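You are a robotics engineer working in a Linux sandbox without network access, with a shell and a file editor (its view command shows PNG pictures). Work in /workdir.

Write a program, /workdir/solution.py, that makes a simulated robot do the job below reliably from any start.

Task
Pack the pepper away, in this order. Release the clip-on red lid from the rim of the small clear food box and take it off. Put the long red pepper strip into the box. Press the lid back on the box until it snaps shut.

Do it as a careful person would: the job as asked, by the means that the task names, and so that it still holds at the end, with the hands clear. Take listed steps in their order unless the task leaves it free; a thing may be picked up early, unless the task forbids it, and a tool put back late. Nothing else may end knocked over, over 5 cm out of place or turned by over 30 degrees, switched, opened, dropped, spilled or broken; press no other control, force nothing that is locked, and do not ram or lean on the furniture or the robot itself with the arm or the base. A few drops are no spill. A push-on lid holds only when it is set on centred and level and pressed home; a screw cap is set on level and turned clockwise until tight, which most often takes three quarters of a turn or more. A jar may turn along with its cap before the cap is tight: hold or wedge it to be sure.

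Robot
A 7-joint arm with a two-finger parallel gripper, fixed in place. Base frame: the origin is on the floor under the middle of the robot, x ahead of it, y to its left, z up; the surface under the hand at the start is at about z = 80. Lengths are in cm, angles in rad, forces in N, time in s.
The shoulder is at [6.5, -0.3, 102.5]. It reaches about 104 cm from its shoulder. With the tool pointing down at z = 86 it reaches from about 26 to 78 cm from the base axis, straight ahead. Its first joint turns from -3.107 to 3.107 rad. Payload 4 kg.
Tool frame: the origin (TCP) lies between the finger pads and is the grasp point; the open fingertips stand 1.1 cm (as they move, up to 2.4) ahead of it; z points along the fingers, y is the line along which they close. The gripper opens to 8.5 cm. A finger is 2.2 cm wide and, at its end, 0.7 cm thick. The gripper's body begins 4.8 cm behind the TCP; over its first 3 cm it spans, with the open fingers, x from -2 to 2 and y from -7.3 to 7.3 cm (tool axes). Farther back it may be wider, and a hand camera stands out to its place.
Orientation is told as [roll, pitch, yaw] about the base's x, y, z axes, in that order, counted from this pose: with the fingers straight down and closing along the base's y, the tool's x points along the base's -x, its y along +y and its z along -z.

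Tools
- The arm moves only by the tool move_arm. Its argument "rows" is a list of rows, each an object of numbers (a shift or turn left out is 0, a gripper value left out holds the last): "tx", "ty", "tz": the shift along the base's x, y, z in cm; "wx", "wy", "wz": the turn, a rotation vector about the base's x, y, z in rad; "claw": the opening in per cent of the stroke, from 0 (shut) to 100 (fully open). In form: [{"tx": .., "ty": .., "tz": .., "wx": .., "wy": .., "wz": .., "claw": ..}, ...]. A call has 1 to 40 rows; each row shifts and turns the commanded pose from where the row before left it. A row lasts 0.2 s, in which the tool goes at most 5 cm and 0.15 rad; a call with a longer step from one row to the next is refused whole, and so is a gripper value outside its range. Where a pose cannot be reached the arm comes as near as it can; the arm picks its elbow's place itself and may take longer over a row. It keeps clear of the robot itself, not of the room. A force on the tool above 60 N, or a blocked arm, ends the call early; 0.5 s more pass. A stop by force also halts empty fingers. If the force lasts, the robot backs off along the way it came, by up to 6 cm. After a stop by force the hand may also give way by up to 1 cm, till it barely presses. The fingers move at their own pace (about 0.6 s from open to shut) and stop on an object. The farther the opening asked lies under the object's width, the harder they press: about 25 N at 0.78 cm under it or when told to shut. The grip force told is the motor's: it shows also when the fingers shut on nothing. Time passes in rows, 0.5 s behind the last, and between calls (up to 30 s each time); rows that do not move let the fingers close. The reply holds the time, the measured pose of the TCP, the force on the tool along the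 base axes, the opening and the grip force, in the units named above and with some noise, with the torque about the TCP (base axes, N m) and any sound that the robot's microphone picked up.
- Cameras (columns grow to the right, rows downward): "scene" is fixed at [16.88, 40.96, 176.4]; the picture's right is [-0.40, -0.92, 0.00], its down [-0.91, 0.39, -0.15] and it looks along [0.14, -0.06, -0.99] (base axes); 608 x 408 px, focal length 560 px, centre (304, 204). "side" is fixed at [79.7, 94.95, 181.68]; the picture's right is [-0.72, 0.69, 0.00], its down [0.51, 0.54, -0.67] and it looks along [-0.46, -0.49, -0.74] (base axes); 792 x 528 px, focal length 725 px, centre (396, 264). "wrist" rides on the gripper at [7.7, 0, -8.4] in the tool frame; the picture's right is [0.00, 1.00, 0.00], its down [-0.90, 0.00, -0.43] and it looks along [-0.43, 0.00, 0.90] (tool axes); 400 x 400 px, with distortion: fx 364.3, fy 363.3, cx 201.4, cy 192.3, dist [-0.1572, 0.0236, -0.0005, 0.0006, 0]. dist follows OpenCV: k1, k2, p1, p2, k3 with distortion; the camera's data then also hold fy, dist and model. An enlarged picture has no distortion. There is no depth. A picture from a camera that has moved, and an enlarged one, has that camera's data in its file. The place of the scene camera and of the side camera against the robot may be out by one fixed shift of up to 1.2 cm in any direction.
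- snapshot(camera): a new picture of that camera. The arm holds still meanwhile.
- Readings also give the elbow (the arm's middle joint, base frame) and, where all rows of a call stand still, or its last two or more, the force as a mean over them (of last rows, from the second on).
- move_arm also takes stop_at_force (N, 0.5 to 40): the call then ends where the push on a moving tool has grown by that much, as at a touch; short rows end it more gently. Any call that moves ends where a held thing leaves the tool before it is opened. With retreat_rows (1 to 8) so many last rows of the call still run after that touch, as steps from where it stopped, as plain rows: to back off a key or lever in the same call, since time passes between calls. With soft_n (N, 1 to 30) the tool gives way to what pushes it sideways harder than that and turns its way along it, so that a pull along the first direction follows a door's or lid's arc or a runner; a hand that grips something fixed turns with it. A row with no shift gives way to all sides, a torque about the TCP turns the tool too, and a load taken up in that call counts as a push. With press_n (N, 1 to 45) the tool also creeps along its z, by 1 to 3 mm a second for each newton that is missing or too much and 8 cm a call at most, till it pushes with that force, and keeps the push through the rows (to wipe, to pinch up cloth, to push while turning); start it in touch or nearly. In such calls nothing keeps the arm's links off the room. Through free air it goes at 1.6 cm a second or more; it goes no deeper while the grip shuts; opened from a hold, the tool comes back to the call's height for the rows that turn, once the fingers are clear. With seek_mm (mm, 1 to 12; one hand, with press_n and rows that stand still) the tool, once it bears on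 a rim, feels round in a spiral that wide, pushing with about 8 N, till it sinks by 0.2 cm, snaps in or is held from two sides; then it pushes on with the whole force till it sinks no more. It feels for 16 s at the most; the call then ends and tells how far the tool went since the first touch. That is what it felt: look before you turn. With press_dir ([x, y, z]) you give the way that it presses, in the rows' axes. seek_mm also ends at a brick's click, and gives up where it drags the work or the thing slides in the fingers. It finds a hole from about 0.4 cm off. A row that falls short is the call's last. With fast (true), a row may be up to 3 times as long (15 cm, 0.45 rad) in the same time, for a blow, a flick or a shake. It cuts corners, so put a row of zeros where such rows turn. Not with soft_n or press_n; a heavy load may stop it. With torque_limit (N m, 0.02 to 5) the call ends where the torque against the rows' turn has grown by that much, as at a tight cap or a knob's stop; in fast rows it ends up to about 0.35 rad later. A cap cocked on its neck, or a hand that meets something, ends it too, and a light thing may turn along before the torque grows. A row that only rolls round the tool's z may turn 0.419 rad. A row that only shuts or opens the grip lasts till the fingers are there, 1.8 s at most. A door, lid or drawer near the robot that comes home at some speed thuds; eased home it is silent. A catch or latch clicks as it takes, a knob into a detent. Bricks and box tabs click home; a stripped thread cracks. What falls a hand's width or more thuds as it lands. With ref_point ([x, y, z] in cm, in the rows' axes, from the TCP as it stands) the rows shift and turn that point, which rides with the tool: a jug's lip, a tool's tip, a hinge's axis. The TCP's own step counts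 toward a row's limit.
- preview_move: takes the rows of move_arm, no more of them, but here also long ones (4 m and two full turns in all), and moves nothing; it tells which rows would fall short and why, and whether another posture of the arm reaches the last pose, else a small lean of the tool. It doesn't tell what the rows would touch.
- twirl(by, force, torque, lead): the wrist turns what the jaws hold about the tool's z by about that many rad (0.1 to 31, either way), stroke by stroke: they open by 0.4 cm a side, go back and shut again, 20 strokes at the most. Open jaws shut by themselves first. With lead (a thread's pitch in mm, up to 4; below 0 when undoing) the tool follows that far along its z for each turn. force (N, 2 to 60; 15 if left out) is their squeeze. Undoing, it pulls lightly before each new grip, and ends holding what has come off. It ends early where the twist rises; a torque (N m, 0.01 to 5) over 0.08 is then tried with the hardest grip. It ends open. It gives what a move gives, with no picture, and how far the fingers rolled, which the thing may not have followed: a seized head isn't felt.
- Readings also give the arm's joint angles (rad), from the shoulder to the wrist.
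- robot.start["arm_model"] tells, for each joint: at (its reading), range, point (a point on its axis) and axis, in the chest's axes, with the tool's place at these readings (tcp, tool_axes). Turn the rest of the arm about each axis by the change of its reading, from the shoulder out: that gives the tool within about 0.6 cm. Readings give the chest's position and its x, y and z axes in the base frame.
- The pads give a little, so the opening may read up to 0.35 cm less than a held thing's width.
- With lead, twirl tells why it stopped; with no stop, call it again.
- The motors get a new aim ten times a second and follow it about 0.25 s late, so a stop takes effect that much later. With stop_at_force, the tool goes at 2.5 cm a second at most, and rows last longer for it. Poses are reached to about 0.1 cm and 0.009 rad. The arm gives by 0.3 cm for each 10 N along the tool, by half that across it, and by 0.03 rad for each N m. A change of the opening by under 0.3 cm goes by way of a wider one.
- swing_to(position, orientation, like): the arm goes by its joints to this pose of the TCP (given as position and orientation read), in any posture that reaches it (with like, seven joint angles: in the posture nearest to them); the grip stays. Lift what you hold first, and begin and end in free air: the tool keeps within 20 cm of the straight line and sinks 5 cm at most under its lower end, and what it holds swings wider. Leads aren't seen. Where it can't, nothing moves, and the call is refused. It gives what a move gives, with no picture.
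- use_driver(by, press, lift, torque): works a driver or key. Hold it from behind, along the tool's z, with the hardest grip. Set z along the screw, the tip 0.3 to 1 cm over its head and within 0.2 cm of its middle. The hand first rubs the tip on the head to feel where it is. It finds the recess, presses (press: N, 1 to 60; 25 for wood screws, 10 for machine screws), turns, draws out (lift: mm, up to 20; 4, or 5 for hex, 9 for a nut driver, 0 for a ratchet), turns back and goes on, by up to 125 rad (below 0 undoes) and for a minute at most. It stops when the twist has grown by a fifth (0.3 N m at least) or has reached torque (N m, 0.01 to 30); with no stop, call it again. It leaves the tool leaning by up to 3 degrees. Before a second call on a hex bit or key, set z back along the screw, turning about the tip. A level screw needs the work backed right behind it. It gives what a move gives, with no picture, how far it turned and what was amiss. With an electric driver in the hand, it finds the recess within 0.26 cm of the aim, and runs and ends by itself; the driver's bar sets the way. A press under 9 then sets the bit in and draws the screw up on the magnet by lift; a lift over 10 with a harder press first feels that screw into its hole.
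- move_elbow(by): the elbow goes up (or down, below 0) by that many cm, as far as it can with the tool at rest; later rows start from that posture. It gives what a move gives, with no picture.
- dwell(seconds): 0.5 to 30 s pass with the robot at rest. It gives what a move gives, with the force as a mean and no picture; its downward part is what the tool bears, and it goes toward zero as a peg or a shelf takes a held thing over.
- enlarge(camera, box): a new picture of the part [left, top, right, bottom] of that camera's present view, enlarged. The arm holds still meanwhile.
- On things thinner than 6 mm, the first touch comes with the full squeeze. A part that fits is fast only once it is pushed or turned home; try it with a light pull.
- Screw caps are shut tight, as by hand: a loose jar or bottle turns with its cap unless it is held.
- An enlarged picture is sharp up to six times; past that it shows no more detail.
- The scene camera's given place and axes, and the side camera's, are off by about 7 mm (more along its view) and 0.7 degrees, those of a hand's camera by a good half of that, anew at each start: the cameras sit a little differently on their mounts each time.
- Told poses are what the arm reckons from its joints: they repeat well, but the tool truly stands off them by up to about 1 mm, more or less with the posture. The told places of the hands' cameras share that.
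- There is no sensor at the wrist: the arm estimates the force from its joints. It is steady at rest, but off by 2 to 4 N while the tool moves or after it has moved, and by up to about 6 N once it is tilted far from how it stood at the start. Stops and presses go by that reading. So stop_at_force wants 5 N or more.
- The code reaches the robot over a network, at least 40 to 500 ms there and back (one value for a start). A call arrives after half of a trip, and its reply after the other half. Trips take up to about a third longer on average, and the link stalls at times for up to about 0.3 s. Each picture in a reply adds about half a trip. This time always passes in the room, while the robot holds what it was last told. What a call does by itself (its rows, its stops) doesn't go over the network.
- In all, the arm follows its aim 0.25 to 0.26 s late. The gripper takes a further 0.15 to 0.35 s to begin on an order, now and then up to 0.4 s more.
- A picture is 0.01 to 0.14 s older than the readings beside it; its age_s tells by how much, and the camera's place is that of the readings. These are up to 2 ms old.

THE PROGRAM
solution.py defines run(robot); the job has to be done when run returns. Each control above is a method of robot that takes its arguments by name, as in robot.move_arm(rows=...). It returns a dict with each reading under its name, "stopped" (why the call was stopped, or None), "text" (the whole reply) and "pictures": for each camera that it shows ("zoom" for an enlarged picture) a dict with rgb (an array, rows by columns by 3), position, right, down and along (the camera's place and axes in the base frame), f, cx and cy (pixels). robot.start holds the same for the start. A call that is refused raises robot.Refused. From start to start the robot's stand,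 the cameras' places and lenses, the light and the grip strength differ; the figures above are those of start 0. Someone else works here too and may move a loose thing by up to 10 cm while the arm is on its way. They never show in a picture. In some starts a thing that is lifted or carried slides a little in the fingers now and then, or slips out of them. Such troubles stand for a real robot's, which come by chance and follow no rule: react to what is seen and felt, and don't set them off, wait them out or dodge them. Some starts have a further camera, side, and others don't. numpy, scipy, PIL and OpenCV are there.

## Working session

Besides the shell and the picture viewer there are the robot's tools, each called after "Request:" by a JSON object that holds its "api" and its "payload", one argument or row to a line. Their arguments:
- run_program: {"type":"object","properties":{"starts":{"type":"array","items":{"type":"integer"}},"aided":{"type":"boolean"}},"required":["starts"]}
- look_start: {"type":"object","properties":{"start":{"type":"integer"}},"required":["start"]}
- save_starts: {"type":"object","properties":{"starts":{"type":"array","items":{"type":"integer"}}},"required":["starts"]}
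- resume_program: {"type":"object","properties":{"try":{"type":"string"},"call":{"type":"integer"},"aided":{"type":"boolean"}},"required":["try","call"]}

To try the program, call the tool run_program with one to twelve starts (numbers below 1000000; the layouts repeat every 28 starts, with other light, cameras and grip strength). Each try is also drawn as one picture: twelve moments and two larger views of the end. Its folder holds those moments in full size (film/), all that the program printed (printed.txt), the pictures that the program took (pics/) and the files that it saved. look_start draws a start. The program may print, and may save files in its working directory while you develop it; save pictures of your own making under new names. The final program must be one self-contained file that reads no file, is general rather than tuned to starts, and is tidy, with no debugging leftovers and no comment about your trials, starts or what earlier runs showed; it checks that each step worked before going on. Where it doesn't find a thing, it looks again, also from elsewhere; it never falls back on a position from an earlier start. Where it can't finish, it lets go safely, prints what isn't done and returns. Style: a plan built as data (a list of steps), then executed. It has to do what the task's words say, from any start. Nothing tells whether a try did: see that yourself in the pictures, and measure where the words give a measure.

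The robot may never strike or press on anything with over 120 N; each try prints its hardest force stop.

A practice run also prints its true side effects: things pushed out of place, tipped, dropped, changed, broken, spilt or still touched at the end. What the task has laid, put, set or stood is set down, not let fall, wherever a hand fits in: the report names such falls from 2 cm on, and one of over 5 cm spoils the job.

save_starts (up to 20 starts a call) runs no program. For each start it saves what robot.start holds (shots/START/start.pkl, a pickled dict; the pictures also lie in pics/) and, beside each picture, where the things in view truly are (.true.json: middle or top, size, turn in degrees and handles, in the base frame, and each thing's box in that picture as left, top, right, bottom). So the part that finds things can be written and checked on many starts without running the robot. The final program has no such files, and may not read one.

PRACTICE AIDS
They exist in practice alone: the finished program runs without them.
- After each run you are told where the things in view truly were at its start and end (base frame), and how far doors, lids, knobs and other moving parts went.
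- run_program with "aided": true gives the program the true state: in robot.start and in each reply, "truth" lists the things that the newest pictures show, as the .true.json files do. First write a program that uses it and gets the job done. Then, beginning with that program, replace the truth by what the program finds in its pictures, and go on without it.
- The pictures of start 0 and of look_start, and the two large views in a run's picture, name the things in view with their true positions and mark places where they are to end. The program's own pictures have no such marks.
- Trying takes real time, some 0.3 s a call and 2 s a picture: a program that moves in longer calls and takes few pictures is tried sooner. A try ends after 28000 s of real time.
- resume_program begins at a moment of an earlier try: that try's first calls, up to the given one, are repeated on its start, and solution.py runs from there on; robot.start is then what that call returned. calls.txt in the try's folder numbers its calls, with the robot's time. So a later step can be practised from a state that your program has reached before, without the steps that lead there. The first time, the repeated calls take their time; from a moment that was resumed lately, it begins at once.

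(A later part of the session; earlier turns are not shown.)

View /workdir/runs/033_start1/film.png

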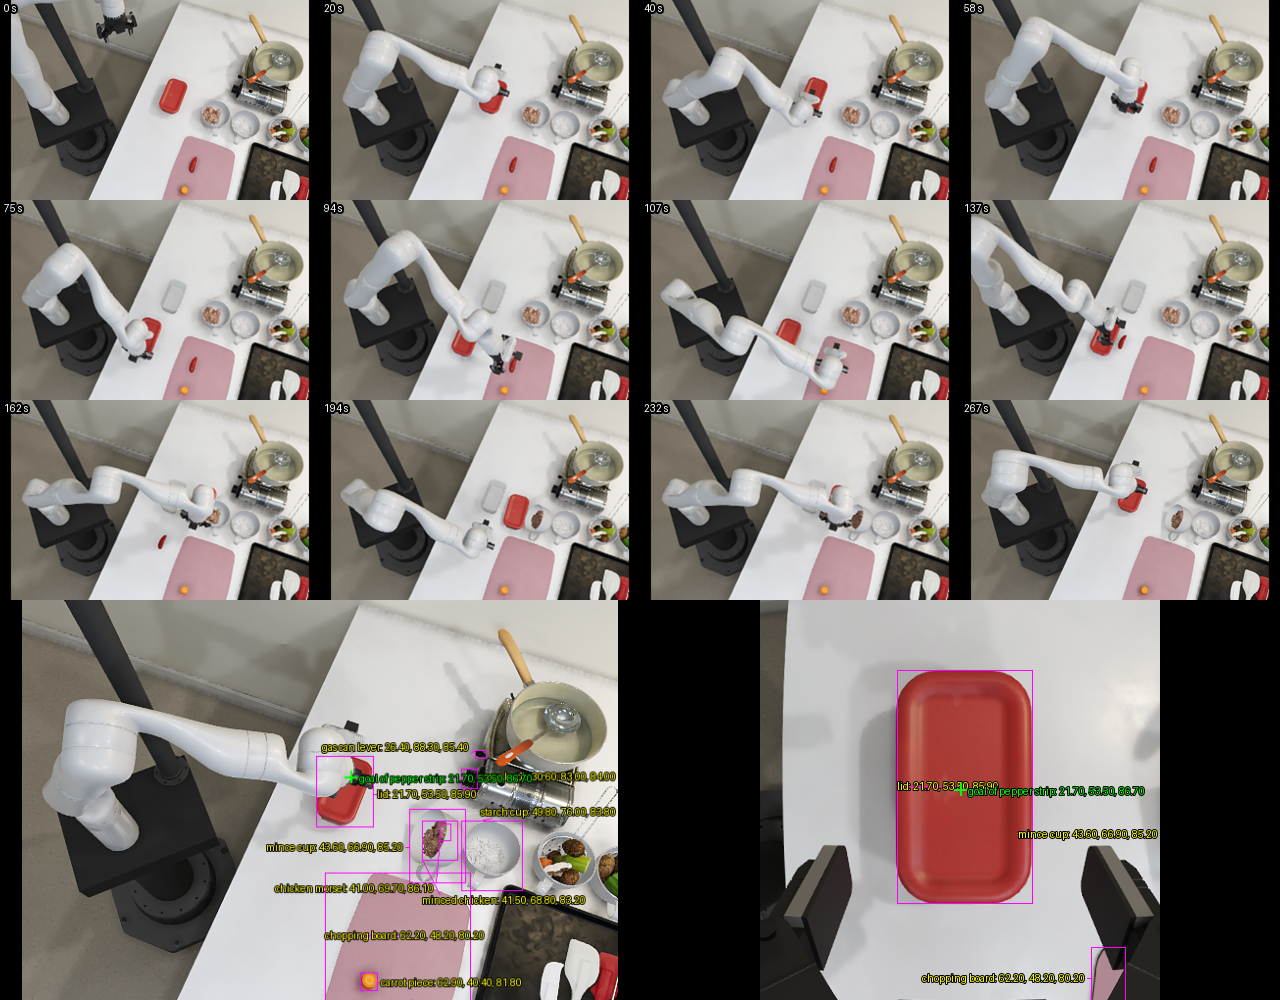

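```bash
cd /workdir && ls && wc -l src/* && cat src/a_head.py src/b_see.py
```

```text
b1.py
b2.py
boxdata.pkl
boxdata.py
chk.py
devtail.py
fault.py
fitmodel.py
fm2.py
idx.py
l1.py
l2.py
last.sh
lg.sh
lib.py
mk.sh
mkfault.py
mont.py
moves.py
old
p1.py
pics
prog.py
runs
see.py
shots
show.py
solution.py
src
src_v2
start0
summ.py
t.png
t1.py
t_dis.py
t_lid.py
t_pep.py
tri.py
v
v1.py
  121 src/a_head.py
  201 src/b_see.py
  202 src/c_arm.py
  410 src/d_job.py
  934 total
"""Pack the pepper away: unclip the red lid, lay the pepper strip in the box, snap the lid shut.

Lengths are in cm, angles in rad. A pose is [x, y, z, heading, roll, lean] with its own z pointing up;
the hand's heading is the side that its camera is on, and a positive lean raises that side.
"""
import math
import re
from collections import Counter, namedtuple
from contextlib import suppress

import cv2
import numpy as np
from scipy.ndimage import map_coordinates
from scipy.optimize import least_squares, minimize
from scipy.spatial.transform import Rotation

SHOULDER = np.array([6.5, -0.3, 102.5])
COUNTER = 80.0
RIM = COUNTER + 6.1                  # top of the box, and middle of a lid that lies loose on it
LID_SHUT = RIM - 0.2
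LID_DOWN = COUNTER + 1.8             # middle of the lid as it stands on its two flaps
PEPPER_DOWN = COUNTER + 1.2
BOX_SIZE = (16.2, 9.0, 2.6)          # length, width, corner radius
LID_SIZE = (17.0, 9.8, 3.0)
PEPPER_SIZE = (7.1, 2.3, 1.1)
FLAP_WIDTH = 5.0
LEVEL = 0.06                         # a lid that is tilted less than this lies flat
FINGERS = 2.4                        # from the TCP to the tips of shut fingers
TRAVEL = RIM + 7.5                   # the TCP passes over everything at this height


class Trouble(Exception):
    """A step did not go as it should."""


# ---------------------------------------------------------------- geometry

def wrap(angle, period=2 * math.pi):
    return (angle + period / 2) % period - period / 2


def ahead(heading):
    return np.array([math.cos(heading), math.sin(heading)])


def bearing(place):
    return math.atan2(place[1] - SHOULDER[1], place[0] - SHOULDER[0])


def gap(one, other):
    return float(np.linalg.norm(np.subtract(one[:2], other[:2])))


def in_reach(place):
    return 25 < gap(place, SHOULDER) < 83


def pose_at(xy, z, heading=0.0, roll=0.0, lean=0.0):
    return np.array([xy[0], xy[1], z, heading, roll, lean], float)


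def turn_of(pose):
    return Rotation.from_euler("ZXY", [pose[3], pose[4], -pose[5]])


def placed(pose, points):
    """Points given in the pose's own axes, in the base frame."""
    return turn_of(pose).apply(points) + pose[:3]


def pose_from(place, turn):
    heading, roll, pitch = turn.as_euler("ZXY")
    return np.array([*place, heading, roll, -pitch])


def compose(outer, inner):
    return pose_from(placed(outer, inner[:3]), turn_of(outer) * turn_of(inner))


def inverse(pose):
    back = turn_of(pose).inv()
    return pose_from(-back.apply(pose[:3]), back)


def tilt(pose):
    return math.hypot(pose[4], pose[5])


def facing(pose, heading):
    """A thing that is alike at both ends, with the end ahead that lies nearer to this heading."""
    return pose if abs(wrap(pose[3] - heading)) <= math.pi / 2 else compose(pose, pose_at((0, 0), 0, math.pi))


def outside(pose, size, points):
    """How far points lie outside the rounded outline of a thing at this pose, seen from above."""
    local = np.abs(placed(inverse(pose), points)[..., :2]) - np.array(size[:2]) / 2 + size[2]
    return np.linalg.norm(np.maximum(local, 0), axis=-1) + np.minimum(local.max(axis=-1), 0) - size[2]


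def rounded(length, width, radius, spacing):
    """Points round a rectangle with rounded corners, and their outward normals."""
    x, y = length / 2 - radius, width / 2 - radius
    quarter = [(x, along, 0.0) for along in np.arange(spacing / 2, y, spacing)]
    quarter += [(x, y, angle) for angle in np.linspace(0, math.pi / 2, round(radius * math.pi / 2 / spacing) + 1)]
    quarter += [(along, y, math.pi / 2) for along in np.arange(spacing / 2, x, spacing)]
    quarter = np.array(quarter)
    normals = np.column_stack([np.cos(quarter[:, 2]), np.sin(quarter[:, 2])])
    mirrors = [(1, 1), (-1, 1), (-1, -1), (1, -1)]
    return (np.vstack([(quarter[:, :2] + radius * normals) * mirror for mirror in mirrors]),
            np.vstack([normals * mirror for mirror in mirrors]))


def ring(size, inset, z, spacing=0.4):
    points, _ = rounded(size[0] - 2 * inset, size[1] - 2 * inset, size[2] - inset, spacing)
    return np.column_stack([points, np.full(len(points), z)])


LID_PARTS = [np.vstack([ring(LID_SIZE, 0.3, 0.85), ring(LID_SIZE, 0, 0.55), ring(LID_SIZE, 0, -0.85)])] + [
    np.array([(end * x, y, z) for x in (8.5, 8.75) for y in (-2.5, 2.5) for z in (-1.55, -0.2)]) for end in (1, -1)]


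# ---------------------------------------------------------------- seeing

class View:
    """One picture with its camera. `error` shifts and turns the camera on its mount."""

    def __init__(self, picture, error=np.zeros(6)):
        self.rgb = picture["rgb"].astype(np.float32)
        self.focal = picture["f"]
        self.lens = np.array([[self.focal, 0, picture["cx"]],
                              [0, picture.get("fy") or self.focal, picture["cy"]], [0, 0, 1]], float)
        self.dist = np.zeros(5) if picture.get("dist") is None else np.array(picture["dist"], float)
        self.told_place = np.array(picture["position"], float)
        self.told_axes = np.array([picture["right"], picture["down"], picture["along"]], float).T
        self.correct(error)

    def correct(self, error):
        self.place = self.told_place + self.told_axes @ error[:3]
        self.axes = self.told_axes @ Rotation.from_rotvec(error[3:]).as_matrix()

    def rays(self, pixels):
        """Pixels as (right, down) per unit of depth."""
        return cv2.undistortPoints(np.asarray(pixels, float).reshape(-1, 1, 2), self.lens, self.dist).reshape(-1, 2)

    def rays_to(self, points):
        local = (points - self.place) @ self.axes
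        return local[..., :2] / np.maximum(local[..., 2:], 0.5)

    def on_plane(self, rays, z):
        ways = np.column_stack([rays, np.ones(len(rays))]) @ self.axes.T
        return self.place[:2] + ways[:, :2] * (z - self.place[2]) / np.minimum(ways[:, 2:], -1e-3)

    def pixels(self, points):
        """Where points show in the picture, and whether they do."""
        u, v = np.moveaxis(np.clip(self.rays_to(points), -1, 1), -1, 0)
        k1, k2, p1, p2, k3 = self.dist
        r = u * u + v * v
        gain = 1 + k1 * r + k2 * r ** 2 + k3 * r ** 3
        bent = np.stack([u * gain + 2 * p1 * u * v + p2 * (r + 2 * u * u),
                         v * gain + p1 * (r + 2 * v * v) + 2 * p2 * u * v], axis=-1)
        spots = (bent * np.diag(self.lens)[:2] + self.lens[:2, 2]).astype(np.float32)
        return spots, (r < 1) & ((spots > 0) & (spots < np.array(self.rgb.shape[1::-1]) - 1)).all(axis=-1)

    def top_view(self, xy, z, reach, cell):
        """The picture laid on the level z round xy (columns along x, rows along y), and where it shows anything."""
        steps = np.arange(-round(reach / cell), round(reach / cell) + 1) * cell
        x, y = np.meshgrid(xy[0] + steps, xy[1] + steps)
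        spots, seen = self.pixels(np.dstack([x, y, np.full(x.shape, z)]))
        return cv2.remap(self.rgb, spots, None, cv2.INTER_LINEAR), seen


def is_red(rgb):
    red, green, blue = cv2.split(rgb)
    return red - np.maximum(green, blue) - np.maximum(green - blue, 0) > 0.16 * (red + green + blue) + 4


def outside_hull(points, corners):
    """Signed distance of points from the convex hull of corners."""
    hull = corners[cv2.convexHull((corners * 1000).astype(np.float32), returnPoints=False)[:, 0]]
    edges = np.roll(hull, -1, axis=0) - hull
    normals = edges[:, ::-1] * [1, -1] / (np.linalg.norm(edges, axis=1, keepdims=True) + 1e-12)
    return (points @ normals.T - (normals * hull).sum(axis=1)).max(axis=1)


class Blob:
    """A red patch: its outline as rays (less the notches that gleams leave), and its measures at the level z."""

    def __init__(self, view, pixels, inside, z):
        rays = view.rays(pixels)
        sound = inside & (outside_hull(rays, rays) > -2 / view.focal)
        self.view, self.whole = view, inside.all()
        self.rays = rays[sound][::max(1, sound.sum() // 150)]
        self.points = view.on_plane(rays, z).astype(np.float32)
        centre, size, angle = cv2.minAreaRect(self.points)
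        self.xy, self.length, self.width = np.array(centre), max(size), min(size)
        self.yaw = math.radians(angle if size[0] > size[1] else angle + 90)
        self.area = cv2.contourArea(self.points)

    def unlike(self, size):
        """How far the measures are from those of a rounded thing of this size, 0 for none."""
        ratios = np.array([self.length / size[0], self.width / size[1], self.area / (0.85 * size[0] * size[1])])
        return np.abs(np.log(ratios + 1e-6)).sum()


def red_blobs(view, z, lid=None, least=0.0, zoom=3):
    """The red patches of a picture, largest first, less their parts that are narrower than `least`.

    On a `lid` (its pose) only a purer red than its own counts.
    """
    rgb = cv2.resize(cv2.GaussianBlur(view.rgb, (0, 0), 0.8), None, fx=zoom, fy=zoom)
    mask = is_red(rgb).astype(np.uint8)
    if lid is not None:
        spots, _ = view.pixels(placed(lid, np.vstack(LID_PARTS) * [1.1, 1.16, 1]))
        on_lid = cv2.fillConvexPoly(np.zeros_like(mask), cv2.convexHull(np.int32((spots + 0.5) * zoom)), 1) & mask > 0
        if on_lid.any():
            paleness = rgb[on_lid][:, 2] / rgb[on_lid][:, 0]
            mask[on_lid] = paleness < 0.72 * np.median(paleness)
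            mask = cv2.morphologyEx(mask, cv2.MORPH_CLOSE, np.ones((3 * zoom, 3 * zoom), np.uint8))
    if least:
        radius = least / 2 * zoom * view.focal / (view.place[2] - z)
        core = cv2.distanceTransform(mask, cv2.DIST_L2, 5) > radius
        mask &= cv2.distanceTransform(np.uint8(~core), cv2.DIST_L2, 5) < 1.25 * radius
    blobs = []
    for contour in cv2.findContours(mask, cv2.RETR_EXTERNAL, cv2.CHAIN_APPROX_NONE)[0]:
        pixels = contour[:, 0]
        inside = (pixels > zoom).all(axis=1) & (pixels < np.array(mask.shape[::-1]) - 1 - zoom).all(axis=1)
        if inside.sum() > 15 * zoom and cv2.contourArea(contour) > 20 * zoom ** 2:
            blobs.append(Blob(view, (pixels + 0.5) / zoom - 0.5, inside, z))
    return sorted((blob for blob in blobs if len(blob.rays) > 10), key=lambda blob: -blob.area)


def off_lid(blob, pose):
    """Pixels by which each point of the blob's outline lies outside a lid at this pose."""
    turn = turn_of(pose).as_matrix()
    parts = [outside_hull(blob.rays, blob.view.rays_to(part @ turn.T + pose[:3])) for part in LID_PARTS]
    return np.min(parts, axis=0) * blob.view.focal


def robust_fit(misses, guess, spread):
    """The values near guess that make most of the misses (pixels) small, and the share that is small."""
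    guess, spread = np.array(guess, float), np.array(spread, float)
    values = np.zeros(len(guess))
    for scale in (20, 6, 2, 0.7, 0.7):
        weights = 1 / np.sqrt(1 + (misses(guess + values * spread) / scale) ** 2)
        values = least_squares(lambda v: np.concatenate([weights * misses(guess + v * spread), v]), values,
                               method="lm", max_nfev=8 * len(guess)).x
    found = guess + values * spread
    return found, np.mean(1 / (1 + (misses(found) / 1.5) ** 4))


def fit_lid(blob):
    """The pose of a lid that shows whole, level or not, and how well it fits (up to 1)."""
    fits = []
    for roll, lean in ((0, 0), (0.6, 0), (-0.6, 0), (0, 0.35), (0, -0.35)):
        guess = pose_at(blob.xy, (RIM + LID_DOWN) / 2, blob.yaw, roll, lean)
        fits.append(robust_fit(lambda pose: off_lid(blob, pose), guess, [9, 9, 9, 1, 0.3, 0.3]))
        if fits[0][1] > 0.95 and tilt(fits[0][0]) < LEVEL:
            break
    return max(fits, key=lambda fit: fit[1])


def fit_camera(blobs):
    """The hand camera's error on its mount, from several views of the shut lid, and how well it fits."""
    def misses(values):
        for blob in blobs:
            blob.view.correct(values[:6])
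        return np.concatenate([off_lid(blob, pose_at(values[6:8], LID_SHUT, values[8])) for blob in blobs])

    guess = [0] * 6 + [*blobs[0].xy, blobs[0].yaw]
    values, fits = robust_fit(misses, guess, [0.2, 0.2, 0.4, 0.003, 0.003, 0.003, 9, 9, 1])
    return values[:6], fits


def fit_box(view, xy, reach=22.0, cell=0.1):
    """The clear box's pose, by the two steps from light to dark along its rim, and how well they show (up to 1)."""
    rgb, seen = view.top_view(xy, RIM, reach, cell)
    grey = cv2.GaussianBlur(rgb.mean(axis=2), (0, 0), 0.8)
    hidden = ~seen | is_red(rgb) | (grey < 0.3 * np.percentile(grey[seen], 80))
    slopes = np.dstack(np.gradient(np.log(grey + 5))[::-1])
    slopes /= np.linalg.norm(slopes, axis=2, keepdims=True) + 0.015
    slopes[cv2.dilate(hidden.astype(np.uint8), np.ones((7, 7), np.uint8)) > 0] = 0
    edges = [rounded(BOX_SIZE[0] - 2 * inset, BOX_SIZE[1] - 2 * inset, BOX_SIZE[2] - inset, cell) for inset in (0, 0.45)]
    points, normals = (np.vstack(part) for part in zip(*edges))

    def turned(yaw):
        turn = np.array([ahead(yaw), ahead(yaw + math.pi / 2)])
        return points @ turn / cell, normals @ turn

    def best_place(yaw):
        half = round(9 / cell)
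        spots, ways = turned(yaw)
        pattern = np.zeros((2 * half + 1, 2 * half + 1, 2), np.float32)
        np.add.at(pattern, tuple(np.round(spots[:, ::-1] + half).astype(int).T), ways)
        _, top, _, (column, row) = cv2.minMaxLoc(cv2.matchTemplate(slopes, pattern, cv2.TM_CCORR))
        return top, column + half, row + half, yaw * 50

    def mismatch(values):
        spots, ways = turned(values[2] / 50)
        spots = (spots + values[:2])[:, ::-1].T
        return -sum(np.mean(map_coordinates(slopes[..., k], spots, order=1) * ways[:, k]) for k in (0, 1))

    start = np.array(max(map(best_place, np.arange(0, math.pi, 0.03)))[1:])
    fit = minimize(mismatch, start, method="Nelder-Mead", options={"initial_simplex": start + np.eye(4, 3)})
    return pose_at(np.array(xy[:2]) + fit.x[:2] * cell - reach, RIM, fit.x[2] / 50), -fit.fun


def clutter(view, box, reach=45.0, cell=0.25):
    """A function that tells what share of some points round the box is not seen to be bare counter."""
    rgb, seen = view.top_view(box, COUNTER, reach, cell)
    logs = np.log(cv2.GaussianBlur(rgb, (0, 0), 1.0) + 5)

    def at(layer, points):
        return map_coordinates(layer.astype(float), ((points[:, :2] - box[:2] + reach) / cell)[:, ::-1].T, order=0)

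    around = placed(box, ring(BOX_SIZE, -3.5, 0))
    around = around[at(seen, around) > 0]
    change = logs - [np.median(at(logs[..., k], around)) for k in range(3)]
    light = change.mean(axis=2)
    bare = seen & (np.abs(light) < 0.4) & (np.ptp(change, axis=2) < 0.14) & (np.hypot(*np.gradient(light)) < 0.07)
    return lambda points: 1 - at(bare, points).mean()
```

```bash
cd /workdir && cat src/c_arm.py
```

```text
# ---------------------------------------------------------------- moving

class Arm:
    """Moves in terms of poses, and keeps the latest readings and all sounds."""

    def __init__(self, robot):
        self.robot, self.state, self.sounds = robot, robot.start, []

    def call(self, tool, **arguments):
        try:
            reply = getattr(self.robot, tool)(**arguments)
        except self.robot.Refused as refusal:
            raise Trouble(f"{tool} was refused: {refusal}") from refusal
        for heard in re.findall(r"heard: (.*)", reply["text"]):
            self.sounds += re.findall(r"pop|snap", heard)
        if "position" in reply:
            self.state = reply
        return reply

    def pose(self):
        """The hand's pose, with the heading counted on as the last joint is wound."""
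        turn = Rotation.from_euler("xyz", self.state["orientation"]) * Rotation.from_euler("z", math.pi)
        pose = pose_from(self.state["position"], turn)
        wound = bearing(pose) + self.state["joint angles"][6]
        pose[3] = wound + wrap(pose[3] - wound)
        return pose

    def holds(self):
        return self.state["gripper_force"] > 1.5 and self.state["grip_width"] > 0.3

    def follow(self, path, touch=None, width=None, **options):
        """Pass the poses, one a row. With `touch` (N) it ends at a contact, and tells whether there was one."""
        rows, last = [], self.pose()
        for pose in path:
            turn = (turn_of(pose) * turn_of(last).inv()).as_rotvec()
            rows.append(dict(zip(("tx", "ty", "tz", "wx", "wy", "wz"), map(float, [*(pose - last)[:3], *turn]))))
            last = pose
        if width is not None:
            rows[0]["claw"] = min(100.0, width / 8.5 * 100)
        if touch:
            options["stop_at_force"] = touch
        for first in range(0, len(rows), 40):
            stopped = self.call("move_arm", rows=rows[first:first + 40], **options)["stopped"]
            if stopped and (not touch or "left the tool" in stopped):
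                raise Trouble(stopped)
            if stopped:
                return True
        return False

    def go(self, goal, step=4.5, touch=None, width=None):
        """Move straight to a pose by `step` a row at most: evenly when feeling for a touch, else easing in and out."""
        start, goal = self.pose(), np.array(goal, float)
        goal[3] = bearing(goal) + wrap(goal[3] - bearing(goal))
        change = goal - start
        rows = max(np.linalg.norm(change[:3]) / step, np.linalg.norm(change[3:]) / 0.12, 1)
        if touch:
            shares = np.linspace(0, 1, math.ceil(rows) + 1)[1:]
        else:
            shares = [*(1 - np.cos(np.linspace(0, math.pi, math.ceil(rows * math.pi / 2) + 1)[1:])) / 2, 1]
        return self.follow([start + share * change for share in shares], touch, width)

    def creep(self, goal, step=0.45):
        """Move slowly to a pose where the way should be free."""
        if self.go(goal, step, touch=9):
            raise Trouble("something is in the hand's way")
        if np.linalg.norm((self.pose() - goal)[:3]) > 0.5:
            raise Trouble("the hand cannot reach its place")

    def rise(self, z=TRAVEL, step=2.5):
        pose = self.pose()
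        if pose[2] < z - 0.5:
            self.go(pose_at(pose, z, *pose[3:]), step)

    def travel(self, goal, width=None):
        """Go to a pose over the top of things, keeping the elbow up."""
        if gap(goal, self.pose()) > 5:
            self.rise()
        if gap(goal, self.pose()) > 5 and goal[2] < TRAVEL:
            self.go(pose_at(goal, TRAVEL, *goal[3:]), width=width)
        self.go(goal, width=width)
        if abs(self.state["joint angles"][2]) > 0.6:
            self.call("move_elbow", by=40.0)

    def unfold(self, goal):
        """Go to a high pose by the joints, into the plain posture with the elbow up."""
        orientation = (turn_of(goal) * Rotation.from_euler("z", math.pi)).as_euler("xyz")
        like = [bearing(goal), 0.4, 0.0, 1.3, 0.0, 1.4, wrap(goal[3] - bearing(goal))]
        try:
            self.call("swing_to", position=goal[:3].tolist(), orientation=orientation.tolist(), like=like)
        except Trouble:
            self.call("move_elbow", by=40.0)

    def claw(self, width):
        self.call("move_arm", rows=[{"claw": float(np.clip(width / 8.5 * 100, 0, 100))}, {"tz": 0.0}, {"tz": 0.0}])


class Eyes:
    """Takes the cameras to the things and finds them."""
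    CLOSE, WIDE = 25.0, 46.0

    def __init__(self, arm):
        pictures = arm.robot.start["pictures"]
        wrist, into_hand = View(pictures["wrist"]), inverse(arm.pose())
        along = turn_of(into_hand).apply(wrist.axes[:, 2])
        self.arm, self.error = arm, np.zeros(6)
        self.fixed = [camera for camera in pictures if camera != "wrist"]
        self.hand = inverse(pose_from(placed(into_hand, wrist.place), Rotation.from_euler("y", math.atan2(-along[0], -along[2]))))

    def snap(self, camera="wrist"):
        picture = self.arm.call("snapshot", camera=camera)["pictures"][camera]
        return View(picture, self.error) if camera == "wrist" else View(picture)

    def above(self, xy, z, heading):
        """A picture straight down from this place, with empty fingers opened out of the way."""
        self.arm.travel(compose(pose_at(xy, z, heading), self.hand), width=None if self.arm.holds() else 8.5)
        return self.snap()

    def wider_views(self, near):
        """Pictures from high over a place and from either side of it, and those of the fixed cameras."""
        reach = np.clip(gap(near, SHOULDER), 42, 65)
        for turn in (0, 0.5, -0.5, -1, 0, 1):
            heading = np.clip(bearing(near) + turn, -math.pi / 2, math.pi / 2)
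            yield self.above(SHOULDER[:2] + reach * ahead(heading), COUNTER + self.WIDE, heading)
            for camera in self.fixed:
                yield self.snap(camera)

    def find(self, name, near, examine, suspect):
        """`examine` the place; if that gives nothing, those that `suspect` picks from wider views."""
        found = examine(near[:2])
        if found is not None:
            return found
        for view in self.wider_views(near):
            for xy in suspect(view):
                found = examine(xy) if in_reach(xy) else None
                if found is not None:
                    return found
        raise Trouble(f"the {name} is nowhere to be seen")

    def lid_blob(self, xy, z, heading, height=CLOSE):
        """The large red patch at about xy, seen from right above it."""
        for _ in range(4):
            blobs = red_blobs(self.above(xy, z + height, heading), z, least=3.2)
            if not blobs or blobs[0].area < 35:
                return None
            if blobs[0].whole and gap(blobs[0].xy, xy) < 2:
                return blobs[0]
            xy = blobs[0].xy
        return None

    def lid(self, near):
        def examine(xy):
            blob = self.lid_blob(xy, near[2] + 0.5, near[3])
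            pose, fits = fit_lid(blob) if blob else (None, 0)
            return facing(pose, near[3]) if fits > 0.68 and COUNTER < pose[2] < RIM + 4 else None

        return self.find("lid", near, examine, lambda view: [b.xy for b in red_blobs(view, RIM - 2) if b.area > 60])

    def box(self, near):
        """The open box, and the picture that shows it."""
        def examine(xy):
            for _ in range(3):
                view = self.above(xy, RIM + self.CLOSE, near[3])
                pose, shows = fit_box(view, xy)
                if shows < 0.25:
                    break
                if shows > 0.35 and gap(pose, xy) < 2:
                    return facing(pose, near[3]), view
                xy = pose[:2]
            return None

        def suspect(view):
            pose, shows = fit_box(view, near, reach=32)
            return [pose[:2]] if shows > 0.25 else []

        return self.find("box", near, examine, suspect)

    def pepper(self, near, lid):
        def strips(view, limit):
            blobs = [b for b in red_blobs(view, PEPPER_DOWN, lid) if b.whole and b.unlike(PEPPER_SIZE) < limit]
            return sorted(blobs, key=lambda blob: blob.unlike(PEPPER_SIZE))

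        def examine(xy):
            for _ in range(3):
                found = strips(self.above(xy, PEPPER_DOWN + self.CLOSE, bearing(xy)), 1.6)
                if not found:
                    break
                if gap(found[0].xy, xy) < 3:
                    return pose_at(found[0].xy, PEPPER_DOWN, found[0].yaw)
                xy = found[0].xy
            return None

        return self.find("pepper strip", near, examine, lambda view: [blob.xy for blob in strips(view, 2.4)])

    def confirm_lid(self, lid):
        """Make sure, from where the hand is now, that the lid is still in its place."""
        for blob in red_blobs(self.snap(), lid[2])[:1]:
            pose, fits = robust_fit(lambda pose: off_lid(blob, pose), lid, [1, 1, 0.1, 0.1, 0.005, 0.005])
            if fits > 0.4 and gap(pose, lid) < 0.5 and abs(pose[3] - lid[3]) < 0.06:
                return
        raise Trouble("the lid is no longer where it was")
```

```bash
cd /workdir && cat src/d_job.py
```

```text
# ---------------------------------------------------------------- the steps

def wrist_reach(hand):
    """How far the arm's wrist is from its shoulder with the hand at this pose; 73 is the most."""
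    return np.linalg.norm(placed(hand, [0, 0, 31.0]) - SHOULDER)


def leeway(hand, width, thing, size, top):
    """How far the fingers and their knuckles, this wide apart, keep from a thing that is as high as `top`."""
    profile = [(0, -2.2), (0.7, -2.2), (0.9, 0), (2, 1.2), (3.15, 2.3), (3.15, 3.5)]
    points = placed(hand, [(x, side * (width / 2 + y), z) for y, z in profile for side in (1, -1) for x in (-1.1, 1.1)])
    return np.maximum(outside(thing, size, points), points[:, 2] - top).min()


def by_tips(pose):
    """The hand's pose that brings its fingertips to this one."""
    return compose(pose, pose_at((0, 0), FINGERS))


def both_ends(pose):
    return [pose, facing(pose, pose[3] + math.pi)]


def at_flap(lid, back=0.0, up=0.0):
    """The hand's pose for pinching the flap at the lid's rear end by its two edges."""
    return compose(lid, pose_at((-9.15 - back, 0), 0.55 + up))


class Job:
    """The steps and their checks. It remembers where each thing was last seen."""

    def __init__(self, robot):
        self.arm = Arm(robot)
        self.eyes = Eyes(self.arm)
        hand, scene = self.arm.pose(), View(robot.start["pictures"]["scene"])
        self.lid = self.first_sight(scene, LID_SHUT, LID_SIZE, hand)
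        self.pepper = self.first_sight(scene, PEPPER_DOWN, PEPPER_SIZE, hand)
        self.box = None
        self.hold = None             # the held thing's pose in the hand's axes
        self.hold_bias = None        # what the hand camera makes of it, less what it is
        self.rest = None             # where the held thing can be left
        self.pressed = False

    @staticmethod
    def first_sight(view, z, size, hand):
        """The red patch most like a thing of this size; with none, the search is to begin under the hand."""
        blobs = [blob for blob in red_blobs(view, z) if blob.unlike(size) < 1.5 and in_reach(blob.xy)]
        if not blobs:
            return pose_at(hand, z, bearing(hand))
        blob = min(blobs, key=lambda blob: blob.unlike(size) + (not blob.whole))
        return pose_at(blob.xy, z, blob.yaw)

    def hand_for(self, held):
        return compose(held, inverse(self.hold))

    def release(self, back=1.4):
        """Open the fingers a little, and take them back and up."""
        self.rest = None
        self.arm.claw(self.arm.state["grip_width"] + 1.0)
        if back:
            self.arm.go(compose(self.arm.pose(), pose_at((-back, 0), 0)), 0.6)
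        self.arm.rise(step=2)

    def let_go(self):
        """Set down by touch whatever the hand holds, in its resting place if that can be done, and lift the hand."""
        arm = self.arm
        if self.rest is not None:
            hand = self.hand_for(self.rest)
            with suppress(Trouble):
                if arm.holds():
                    arm.rise(RIM + 6, step=1.5)
                    for over in (arm.pose(), hand):
                        arm.go(pose_at(over, RIM + 6, *hand[3:]), 3)
            with suppress(Trouble):
                if arm.holds():
                    arm.go(pose_at(arm.pose(), hand[2] - 0.5, *arm.pose()[3:]), 0.3, touch=5)
            self.release()
        arm.rise()

    # The box with its lid on

    def face_lid(self):
        """Count the lid from the end that the arm reaches best when it lies low to prise."""
        self.lid = min(both_ends(self.lid),
                       key=lambda end: abs(wrist_reach(compose(end, pose_at((-8, 0), -3, lean=1.08))) - 48))

    def survey(self):
        """Find the shut box, and learn from three views of its lid how the hand camera sits."""
        self.face_lid()
        self.arm.unfold(pose_at(self.lid, max(self.arm.pose()[2], RIM + 22), self.lid[3]))
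        self.lid = self.eyes.lid(self.lid)
        self.face_lid()
        heading = self.lid[3]
        turned = heading - math.copysign(1.4, wrap(heading - bearing(self.lid)))
        blobs = [self.eyes.lid_blob(self.lid[:2], LID_SHUT, *how) for how in ((heading, 21), (turned, 25), (heading, 36))]
        error, fits = fit_camera(blobs) if all(blobs) else (None, 0)
        if fits < 0.85:
            raise Trouble("the views of the lid do not agree")
        self.eyes.error = error
        self.box = pose_at(self.lid, RIM, heading)

    def surveyed(self):
        return self.box is not None

    def unclip(self):
        """Hold the box by its sides under one end of the lid, and tip the fingers up against the lid's edge."""
        arm = self.arm
        self.lid = self.eyes.lid(self.lid)
        self.face_lid()
        lid = pose_at(self.lid, LID_SHUT, self.lid[3])
        self.box = pose_at(lid, RIM, lid[3])

        def hand(back, z, swing=0.0):
            return compose(pose_at(lid, 0, lid[3]), pose_at((-back, 0), z, lean=1.082 - swing))

        low = COUNTER + 2.55
        arm.travel(hand(13, low + 8), width=8.5)
        arm.creep(hand(12, low))
        self.eyes.confirm_lid(lid)
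        try:
            arm.creep(hand(5.8, low))
            arm.claw(0)
            arm.follow([hand(5.3 + 0.5 * math.cos(swing) + 0.65 * math.sin(swing),
                             low + 0.65 * (1 - math.cos(swing)) + 0.5 * math.sin(swing), swing)
                        for swing in np.linspace(0.02, 0.64, 32)])
        finally:
            arm.claw(8.5)
            for back, up, step in ((1, 0, 0.3), (5.5, 1, 1.5)):
                arm.go(arm.pose() + [*(-back * ahead(lid[3])), up, 0, 0, 0], step)
        arm.rise()

    def unclipped(self):
        return self.arm.sounds[-1:] == ["pop"]

    # The lid in the hand

    def see_lid(self):
        """Look for the lid; one that lies flat on the box or on the counter is at a known height."""
        self.lid = self.eyes.lid(self.lid)
        for z, over in ((RIM, 0.25), (LID_DOWN, 0.8)):
            if tilt(self.lid) < LEVEL and -0.45 < self.lid[2] - z < over:
                self.lid = pose_at(self.lid, z, self.lid[3])
                return z
        return None

    def seen_hold(self, guess, spread):
        hand = self.arm.pose()
        for blob in red_blobs(self.eyes.snap(), hand[2])[:1]:
            hold, fits = robust_fit(lambda hold: off_lid(blob, compose(hand, hold)), guess, spread)
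            if fits > 0.4:
                return hold
        raise Trouble("the lid does not sit well in the fingers")

    def take_lid(self, place):
        """Pinch the flap that is easier to get at. `place` is where the lid is to go if something goes wrong."""
        def cost(end):
            hand = at_flap(end, 1.45)
            room = min(leeway(hand, FLAP_WIDTH + 0.8, self.box, BOX_SIZE, RIM),
                       leeway(hand, FLAP_WIDTH + 0.8, self.pepper, PEPPER_SIZE, PEPPER_DOWN + 1))
            return 5 * max(0, 0.6 - room) + max(0, wrist_reach(hand) - 68) + abs(wrap(end[3] - self.box[3]))

        arm = self.arm
        lid = self.lid = min(both_ends(self.lid), key=cost)
        arm.travel(at_flap(lid, 1.45, 5.5), width=FLAP_WIDTH + 0.8)
        self.eyes.confirm_lid(lid)
        arm.creep(at_flap(lid, 1.45))
        try:
            arm.creep(at_flap(lid))
            arm.claw(0)
            if abs(arm.state["grip_width"] - FLAP_WIDTH) > 0.4:
                raise Trouble("the fingers missed the lid's flap")
            self.hold = compose(inverse(arm.pose()), lid) * [1, 0, 1, 0, 0, 1]
            self.hold_bias = self.seen_hold(self.hold, [1, 1, 1, 0.02, 0.005, 0.001]) - self.hold
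        except Trouble:
            self.release()
            raise
        self.rest = facing(place, lid[3])

    def carry_lid(self, lid, step):
        """Bring the held lid to a pose, and make up for it if it has slid in the fingers on the way."""
        for _ in range(3):
            self.arm.go(self.hand_for(lid), step)
            self.lid = compose(self.arm.pose(), self.hold)
            if not self.arm.holds():
                raise Trouble("the lid slipped out of the fingers")
            seen = self.seen_hold(self.hold + self.hold_bias, [1, 0.1, 1, 0.005, 0.005, 0.03]) - self.hold_bias
            if np.linalg.norm((seen - self.hold) * [1, 1, 1, 9, 9, 9]) < 0.23:
                return
            self.hold = seen

    def lift_lid_to(self, place):
        """Lift the lid straight up and carry it over a place, with its free end a little high."""
        lid = compose(self.arm.pose(), self.hold)
        self.carry_lid(lid + [0, 0, 2.5, 0, 0, 0], 0.7)
        self.carry_lid(pose_at(lid, RIM + 5, lid[3], lean=0.12), 2)
        self.carry_lid(pose_at(place, RIM + 5, place[3], lean=0.12), 3)

    def free_place(self):
        """A place for the lid on bare counter: near the box, within reach, and off the pepper's way to the box."""
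        box = self.box
        view = self.eyes.above(placed(box, [-15, 0, 0]), COUNTER + Eyes.WIDE + 4, box[3])
        covered = clutter(view, box)
        footprint = np.vstack([ring(LID_SIZE, inset, 0) for inset in np.arange(-4, 3)] +
                              [[(x, y, 0) for x in np.arange(-13, 6.0) for y in np.arange(-2.5, 3)]])
        way = np.linspace(self.pepper[:3], box[:3], 20)

        def cost(place):
            crowding = max(0, 5 - outside(box, BOX_SIZE, placed(place, ring(LID_SIZE, 0, 0))).min())
            crossing = max(0, 8 - outside(place, LID_SIZE, way).min())
            stretch = max(0, abs(gap(at_flap(place), SHOULDER) - 49) - 16)
            return 150 * covered(placed(place, footprint)) + 5 * (crowding + stretch) + crossing + 0.3 * gap(place, box)

        return min((compose(box, pose_at((x, y), LID_DOWN - RIM)) for x in np.arange(-30, 5, 1.5)
                    for y in np.arange(-21, 22, 1.5)), key=cost)

    def flatten_lid(self):
        """Draw a lid that leans with one edge on the counter away by its top, until it lies flat."""
        arm, slope = self.arm, turn_of(self.lid).inv().apply([0, 0, -1])
        low = placed(self.lid, [*(slope[:2] / np.linalg.norm(slope[:2]) * [4.5, 2]), 0.5])
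        way = turn_of(self.lid).apply([0, 0, 1]) * [1, 1, 0]
        hand = by_tips(pose_at(low, low[2], bearing(low)))
        arm.travel(hand + [0, 0, 5, 0, 0, 0], width=0)
        if arm.go(hand - [0, 0, 2, 0, 0, 0], 0.2, touch=5):
            pull = np.array([*way / np.linalg.norm(way), 0, 0, 0])
            arm.follow([arm.pose() + far * pull for far in np.linspace(0, 6, 30)], press_n=7)
        arm.rise()

    def take_lid_off(self):
        if tilt(self.lid) >= LEVEL and placed(self.lid, np.vstack(LID_PARTS))[:, 2].min() < COUNTER + 1.5:
            self.flatten_lid()
            return
        place = self.free_place()
        self.see_lid()
        self.take_lid(place)
        place = facing(place, self.lid[3])
        self.lift_lid_to(place)
        self.carry_lid(place + [0, 0, 1.2, 0, 0, 0], 2)
        self.arm.go(self.hand_for(place - [0, 0, 0.4, 0, 0, 0]), 0.2, touch=5)
        self.release()

    def lid_is_off(self):
        resting = self.see_lid()
        if resting != LID_DOWN:
            box, shows = fit_box(self.eyes.snap(), self.lid) if resting is None else (None, 0)
            self.box = facing(box if shows > 0.25 else pose_at(self.lid, RIM, self.lid[3]), self.box[3])
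        return resting == LID_DOWN

    # The pepper strip

    def pepper_grip(self):
        """A pose to grip the strip in, after moving the lid away if that leaves no room.

        The hand leans along the strip, so that, held upright, it puts one end on the box's floor.
        """
        def cost(hand):
            squeeze = max(0, 0.5 - leeway(hand, 4.2, self.box, BOX_SIZE, RIM))
            stretch = max(0, wrist_reach(hand) - 70)
            return 20 * (squeeze + abs(hand[4])) + 5 * stretch + abs(wrap(hand[3] - self.box[3]))

        for _ in range(3):
            pepper = self.pepper = self.eyes.pepper(self.pepper, self.lid)
            on_lid = outside(self.lid, LID_SIZE, pepper[:3]) < 0
            pepper[2] += 1.9 * on_lid
            grip = min((by_tips(pose_at(pepper, pepper[2] - 0.9, end[3], roll, 0.3)) for end in both_ends(pepper)
                        for roll in np.linspace(-0.3, 0.3, 7)), key=cost)
            if on_lid or leeway(grip, 4.2, self.lid, LID_SIZE, LID_DOWN + 0.9) > 0.2:
                return grip
            self.take_lid_off()
        raise Trouble("there is no room to grip the pepper strip")

    def take_pepper(self):
        """Grip the strip just over what it lies on, closing step by step so as not to crush it."""
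        arm, grip = self.arm, self.pepper_grip()
        arm.travel(grip + [0, 0, 6, 0, 0, 0], width=4.2)
        if not any(gap(blob.xy, self.pepper) < 0.9 for blob in red_blobs(self.eyes.snap(), self.pepper[2], self.lid)):
            raise Trouble("the pepper strip is no longer where it was")
        arm.creep(grip + [0, 0, 1.5, 0, 0, 0])
        arm.go(grip - [0, 0, 0.7, 0, 0, 0], 0.15, touch=5)
        grip[2] = arm.pose()[2] + 0.3
        arm.go(grip, 0.3)
        for width in np.arange(2.9, 0.2, -0.32):
            arm.claw(width)
            if arm.state["gripper_force"] > 5 and arm.state["grip_width"] > width + 0.2:
                self.hold, self.rest = np.zeros(6), grip
                return
        arm.claw(4.2)
        raise Trouble("the fingers missed the pepper strip")

    def carry_pepper(self, hand, step):
        try:
            self.arm.go(hand, step)
        finally:
            self.pepper[:2] = self.arm.pose()[:2]
        if not self.arm.holds():
            raise Trouble("the pepper strip slipped out of the fingers")

    def pack_pepper(self):
        self.take_pepper()
        hand = self.arm.pose()
        self.carry_pepper(hand + [0, 0, 2, 0, 0, 0], 1)
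        self.carry_pepper(pose_at(hand, RIM + 6, *hand[3:]), 2)
        for _ in range(4):
            over = facing(pose_at(self.box, RIM + 6, self.box[3]), bearing(self.box) + wrap(hand[3] - bearing(hand)) / 2)
            self.carry_pepper(over, 3)
            box, shows = fit_box(self.eyes.snap(), self.box)
            if shows > 0.25 and gap(box, over) < 0.6 and abs(wrap(box[3] - over[3], math.pi)) < 0.1:
                break
            self.box, _ = self.eyes.box(self.box)
        else:
            raise Trouble("the box is not under the hand")
        self.carry_pepper(pose_at(over, RIM, over[3]), 1.5)
        self.arm.go(pose_at(over, COUNTER + 4.3, over[3]), 0.25, touch=5)
        self.release(back=0)

    def pepper_is_in(self):
        self.box, view = self.eyes.box(self.box)
        return any(blob.area > 5 and outside(self.box, BOX_SIZE, [*blob.xy, RIM]) < -1.2
                   for blob in red_blobs(view, PEPPER_DOWN, self.lid))

    # The lid back on

    def seat_lid(self):
        """Hook one long side of the lid over the rim, draw it snug, and lower the other side."""
        def hooked(roll, out, up):
            half = BOX_SIZE[1] / 2
            return compose(box, pose_at((0, half * (math.cos(roll) - 1) - out), half * math.sin(roll) + up, roll=roll))

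        self.take_lid(self.lid)
        box = facing(self.box, self.lid[3])
        self.lift_lid_to(box)
        self.carry_lid(hooked(0.25, 0.5, 2.8), 1.5)
        path = [hooked(0.25, 0.5, up) for up in np.linspace(2.8, 0.15, 12)[1:]]
        path += [hooked(0.25, out, 0.15) for out in np.linspace(0.5, -0.3, 7)[1:]]
        path += [hooked(0.25 * (1 - share), -0.3 - 0.5 * share, 0.15) for share in np.linspace(0, 1, 16)[1:]]
        if self.arm.follow([self.hand_for(lid) for lid in path], touch=7):
            self.arm.call("dwell", seconds=0.5)
            if self.unclipped():
                raise Trouble("the lid catches on its way onto the rim")
        elif not self.arm.go(self.hand_for(hooked(0, -0.8, -0.8)), 0.1, touch=5):
            raise Trouble("the box is not under the lid")
        self.lid = compose(self.arm.pose(), self.hold)
        self.release()

    def lid_is_on(self):
        return self.see_lid() == RIM

    def press_lid(self):
        """Press with the shut fingers: in the middle, then if need be harder and toward each end."""
        arm, lid = self.arm, self.lid
        for along, force in ((0, 25), (0, 35), (4, 30), (-4, 30)):
            top = by_tips(compose(lid, pose_at((along, 0), 0.5)))
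            arm.travel(top + [0, 0, 3.5, 0, 0, 0], width=0)
            self.eyes.confirm_lid(lid)
            if not arm.go(top - [0, 0, 1, 0, 0, 0], 0.25, touch=5):
                raise Trouble("the fingers do not meet the lid")
            arm.call("move_arm", rows=[{"tz": 0.0}] * 8, press_n=force)
            arm.rise()
            self.pressed = not self.unclipped()
            if self.pressed:
                break
        arm.claw(8.5)

    def lid_is_shut(self):
        return self.pressed and self.lid_is_on()


Step = namedtuple("Step", "name act done tries")

PLAN = [
    Step("find the food box", Job.survey, Job.surveyed, 4),
    Step("release the lid from the rim", Job.unclip, Job.unclipped, 5),
    Step("take the lid off", Job.take_lid_off, Job.lid_is_off, 10),
    Step("put the pepper strip into the box", Job.pack_pepper, Job.pepper_is_in, 8),
    Step("set the lid on the box", Job.seat_lid, Job.lid_is_on, 8),
    Step("press the lid until it snaps shut", Job.press_lid, Job.lid_is_shut, 4),
]


def execute(plan, job):
    """Do each step whose check does not hold. After a failure, go through the checks again from the top.

    Returns the steps that are left undone.
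    """
    at, acted, failures = 0, False, Counter()
    while at < len(plan):
        step = plan[at]
        try:
            if step.done(job):
                at, acted = at + 1, False
            elif acted:
                raise Trouble("it did not work")
            else:
                step.act(job)
                acted = True
        except Trouble as trouble:
            print(f"Trying to {step.name}: {trouble}")
            try:
                job.let_go()
            except Trouble as another:
                print(f"Letting go: {another}")
            failures[step] += 1
            if failures[step] >= step.tries:
                break
            at, acted = 0, False
    return plan[at:]


def run(robot):
    for step in execute(PLAN, Job(robot)):
        print(f"Not done: {step.name}")
```

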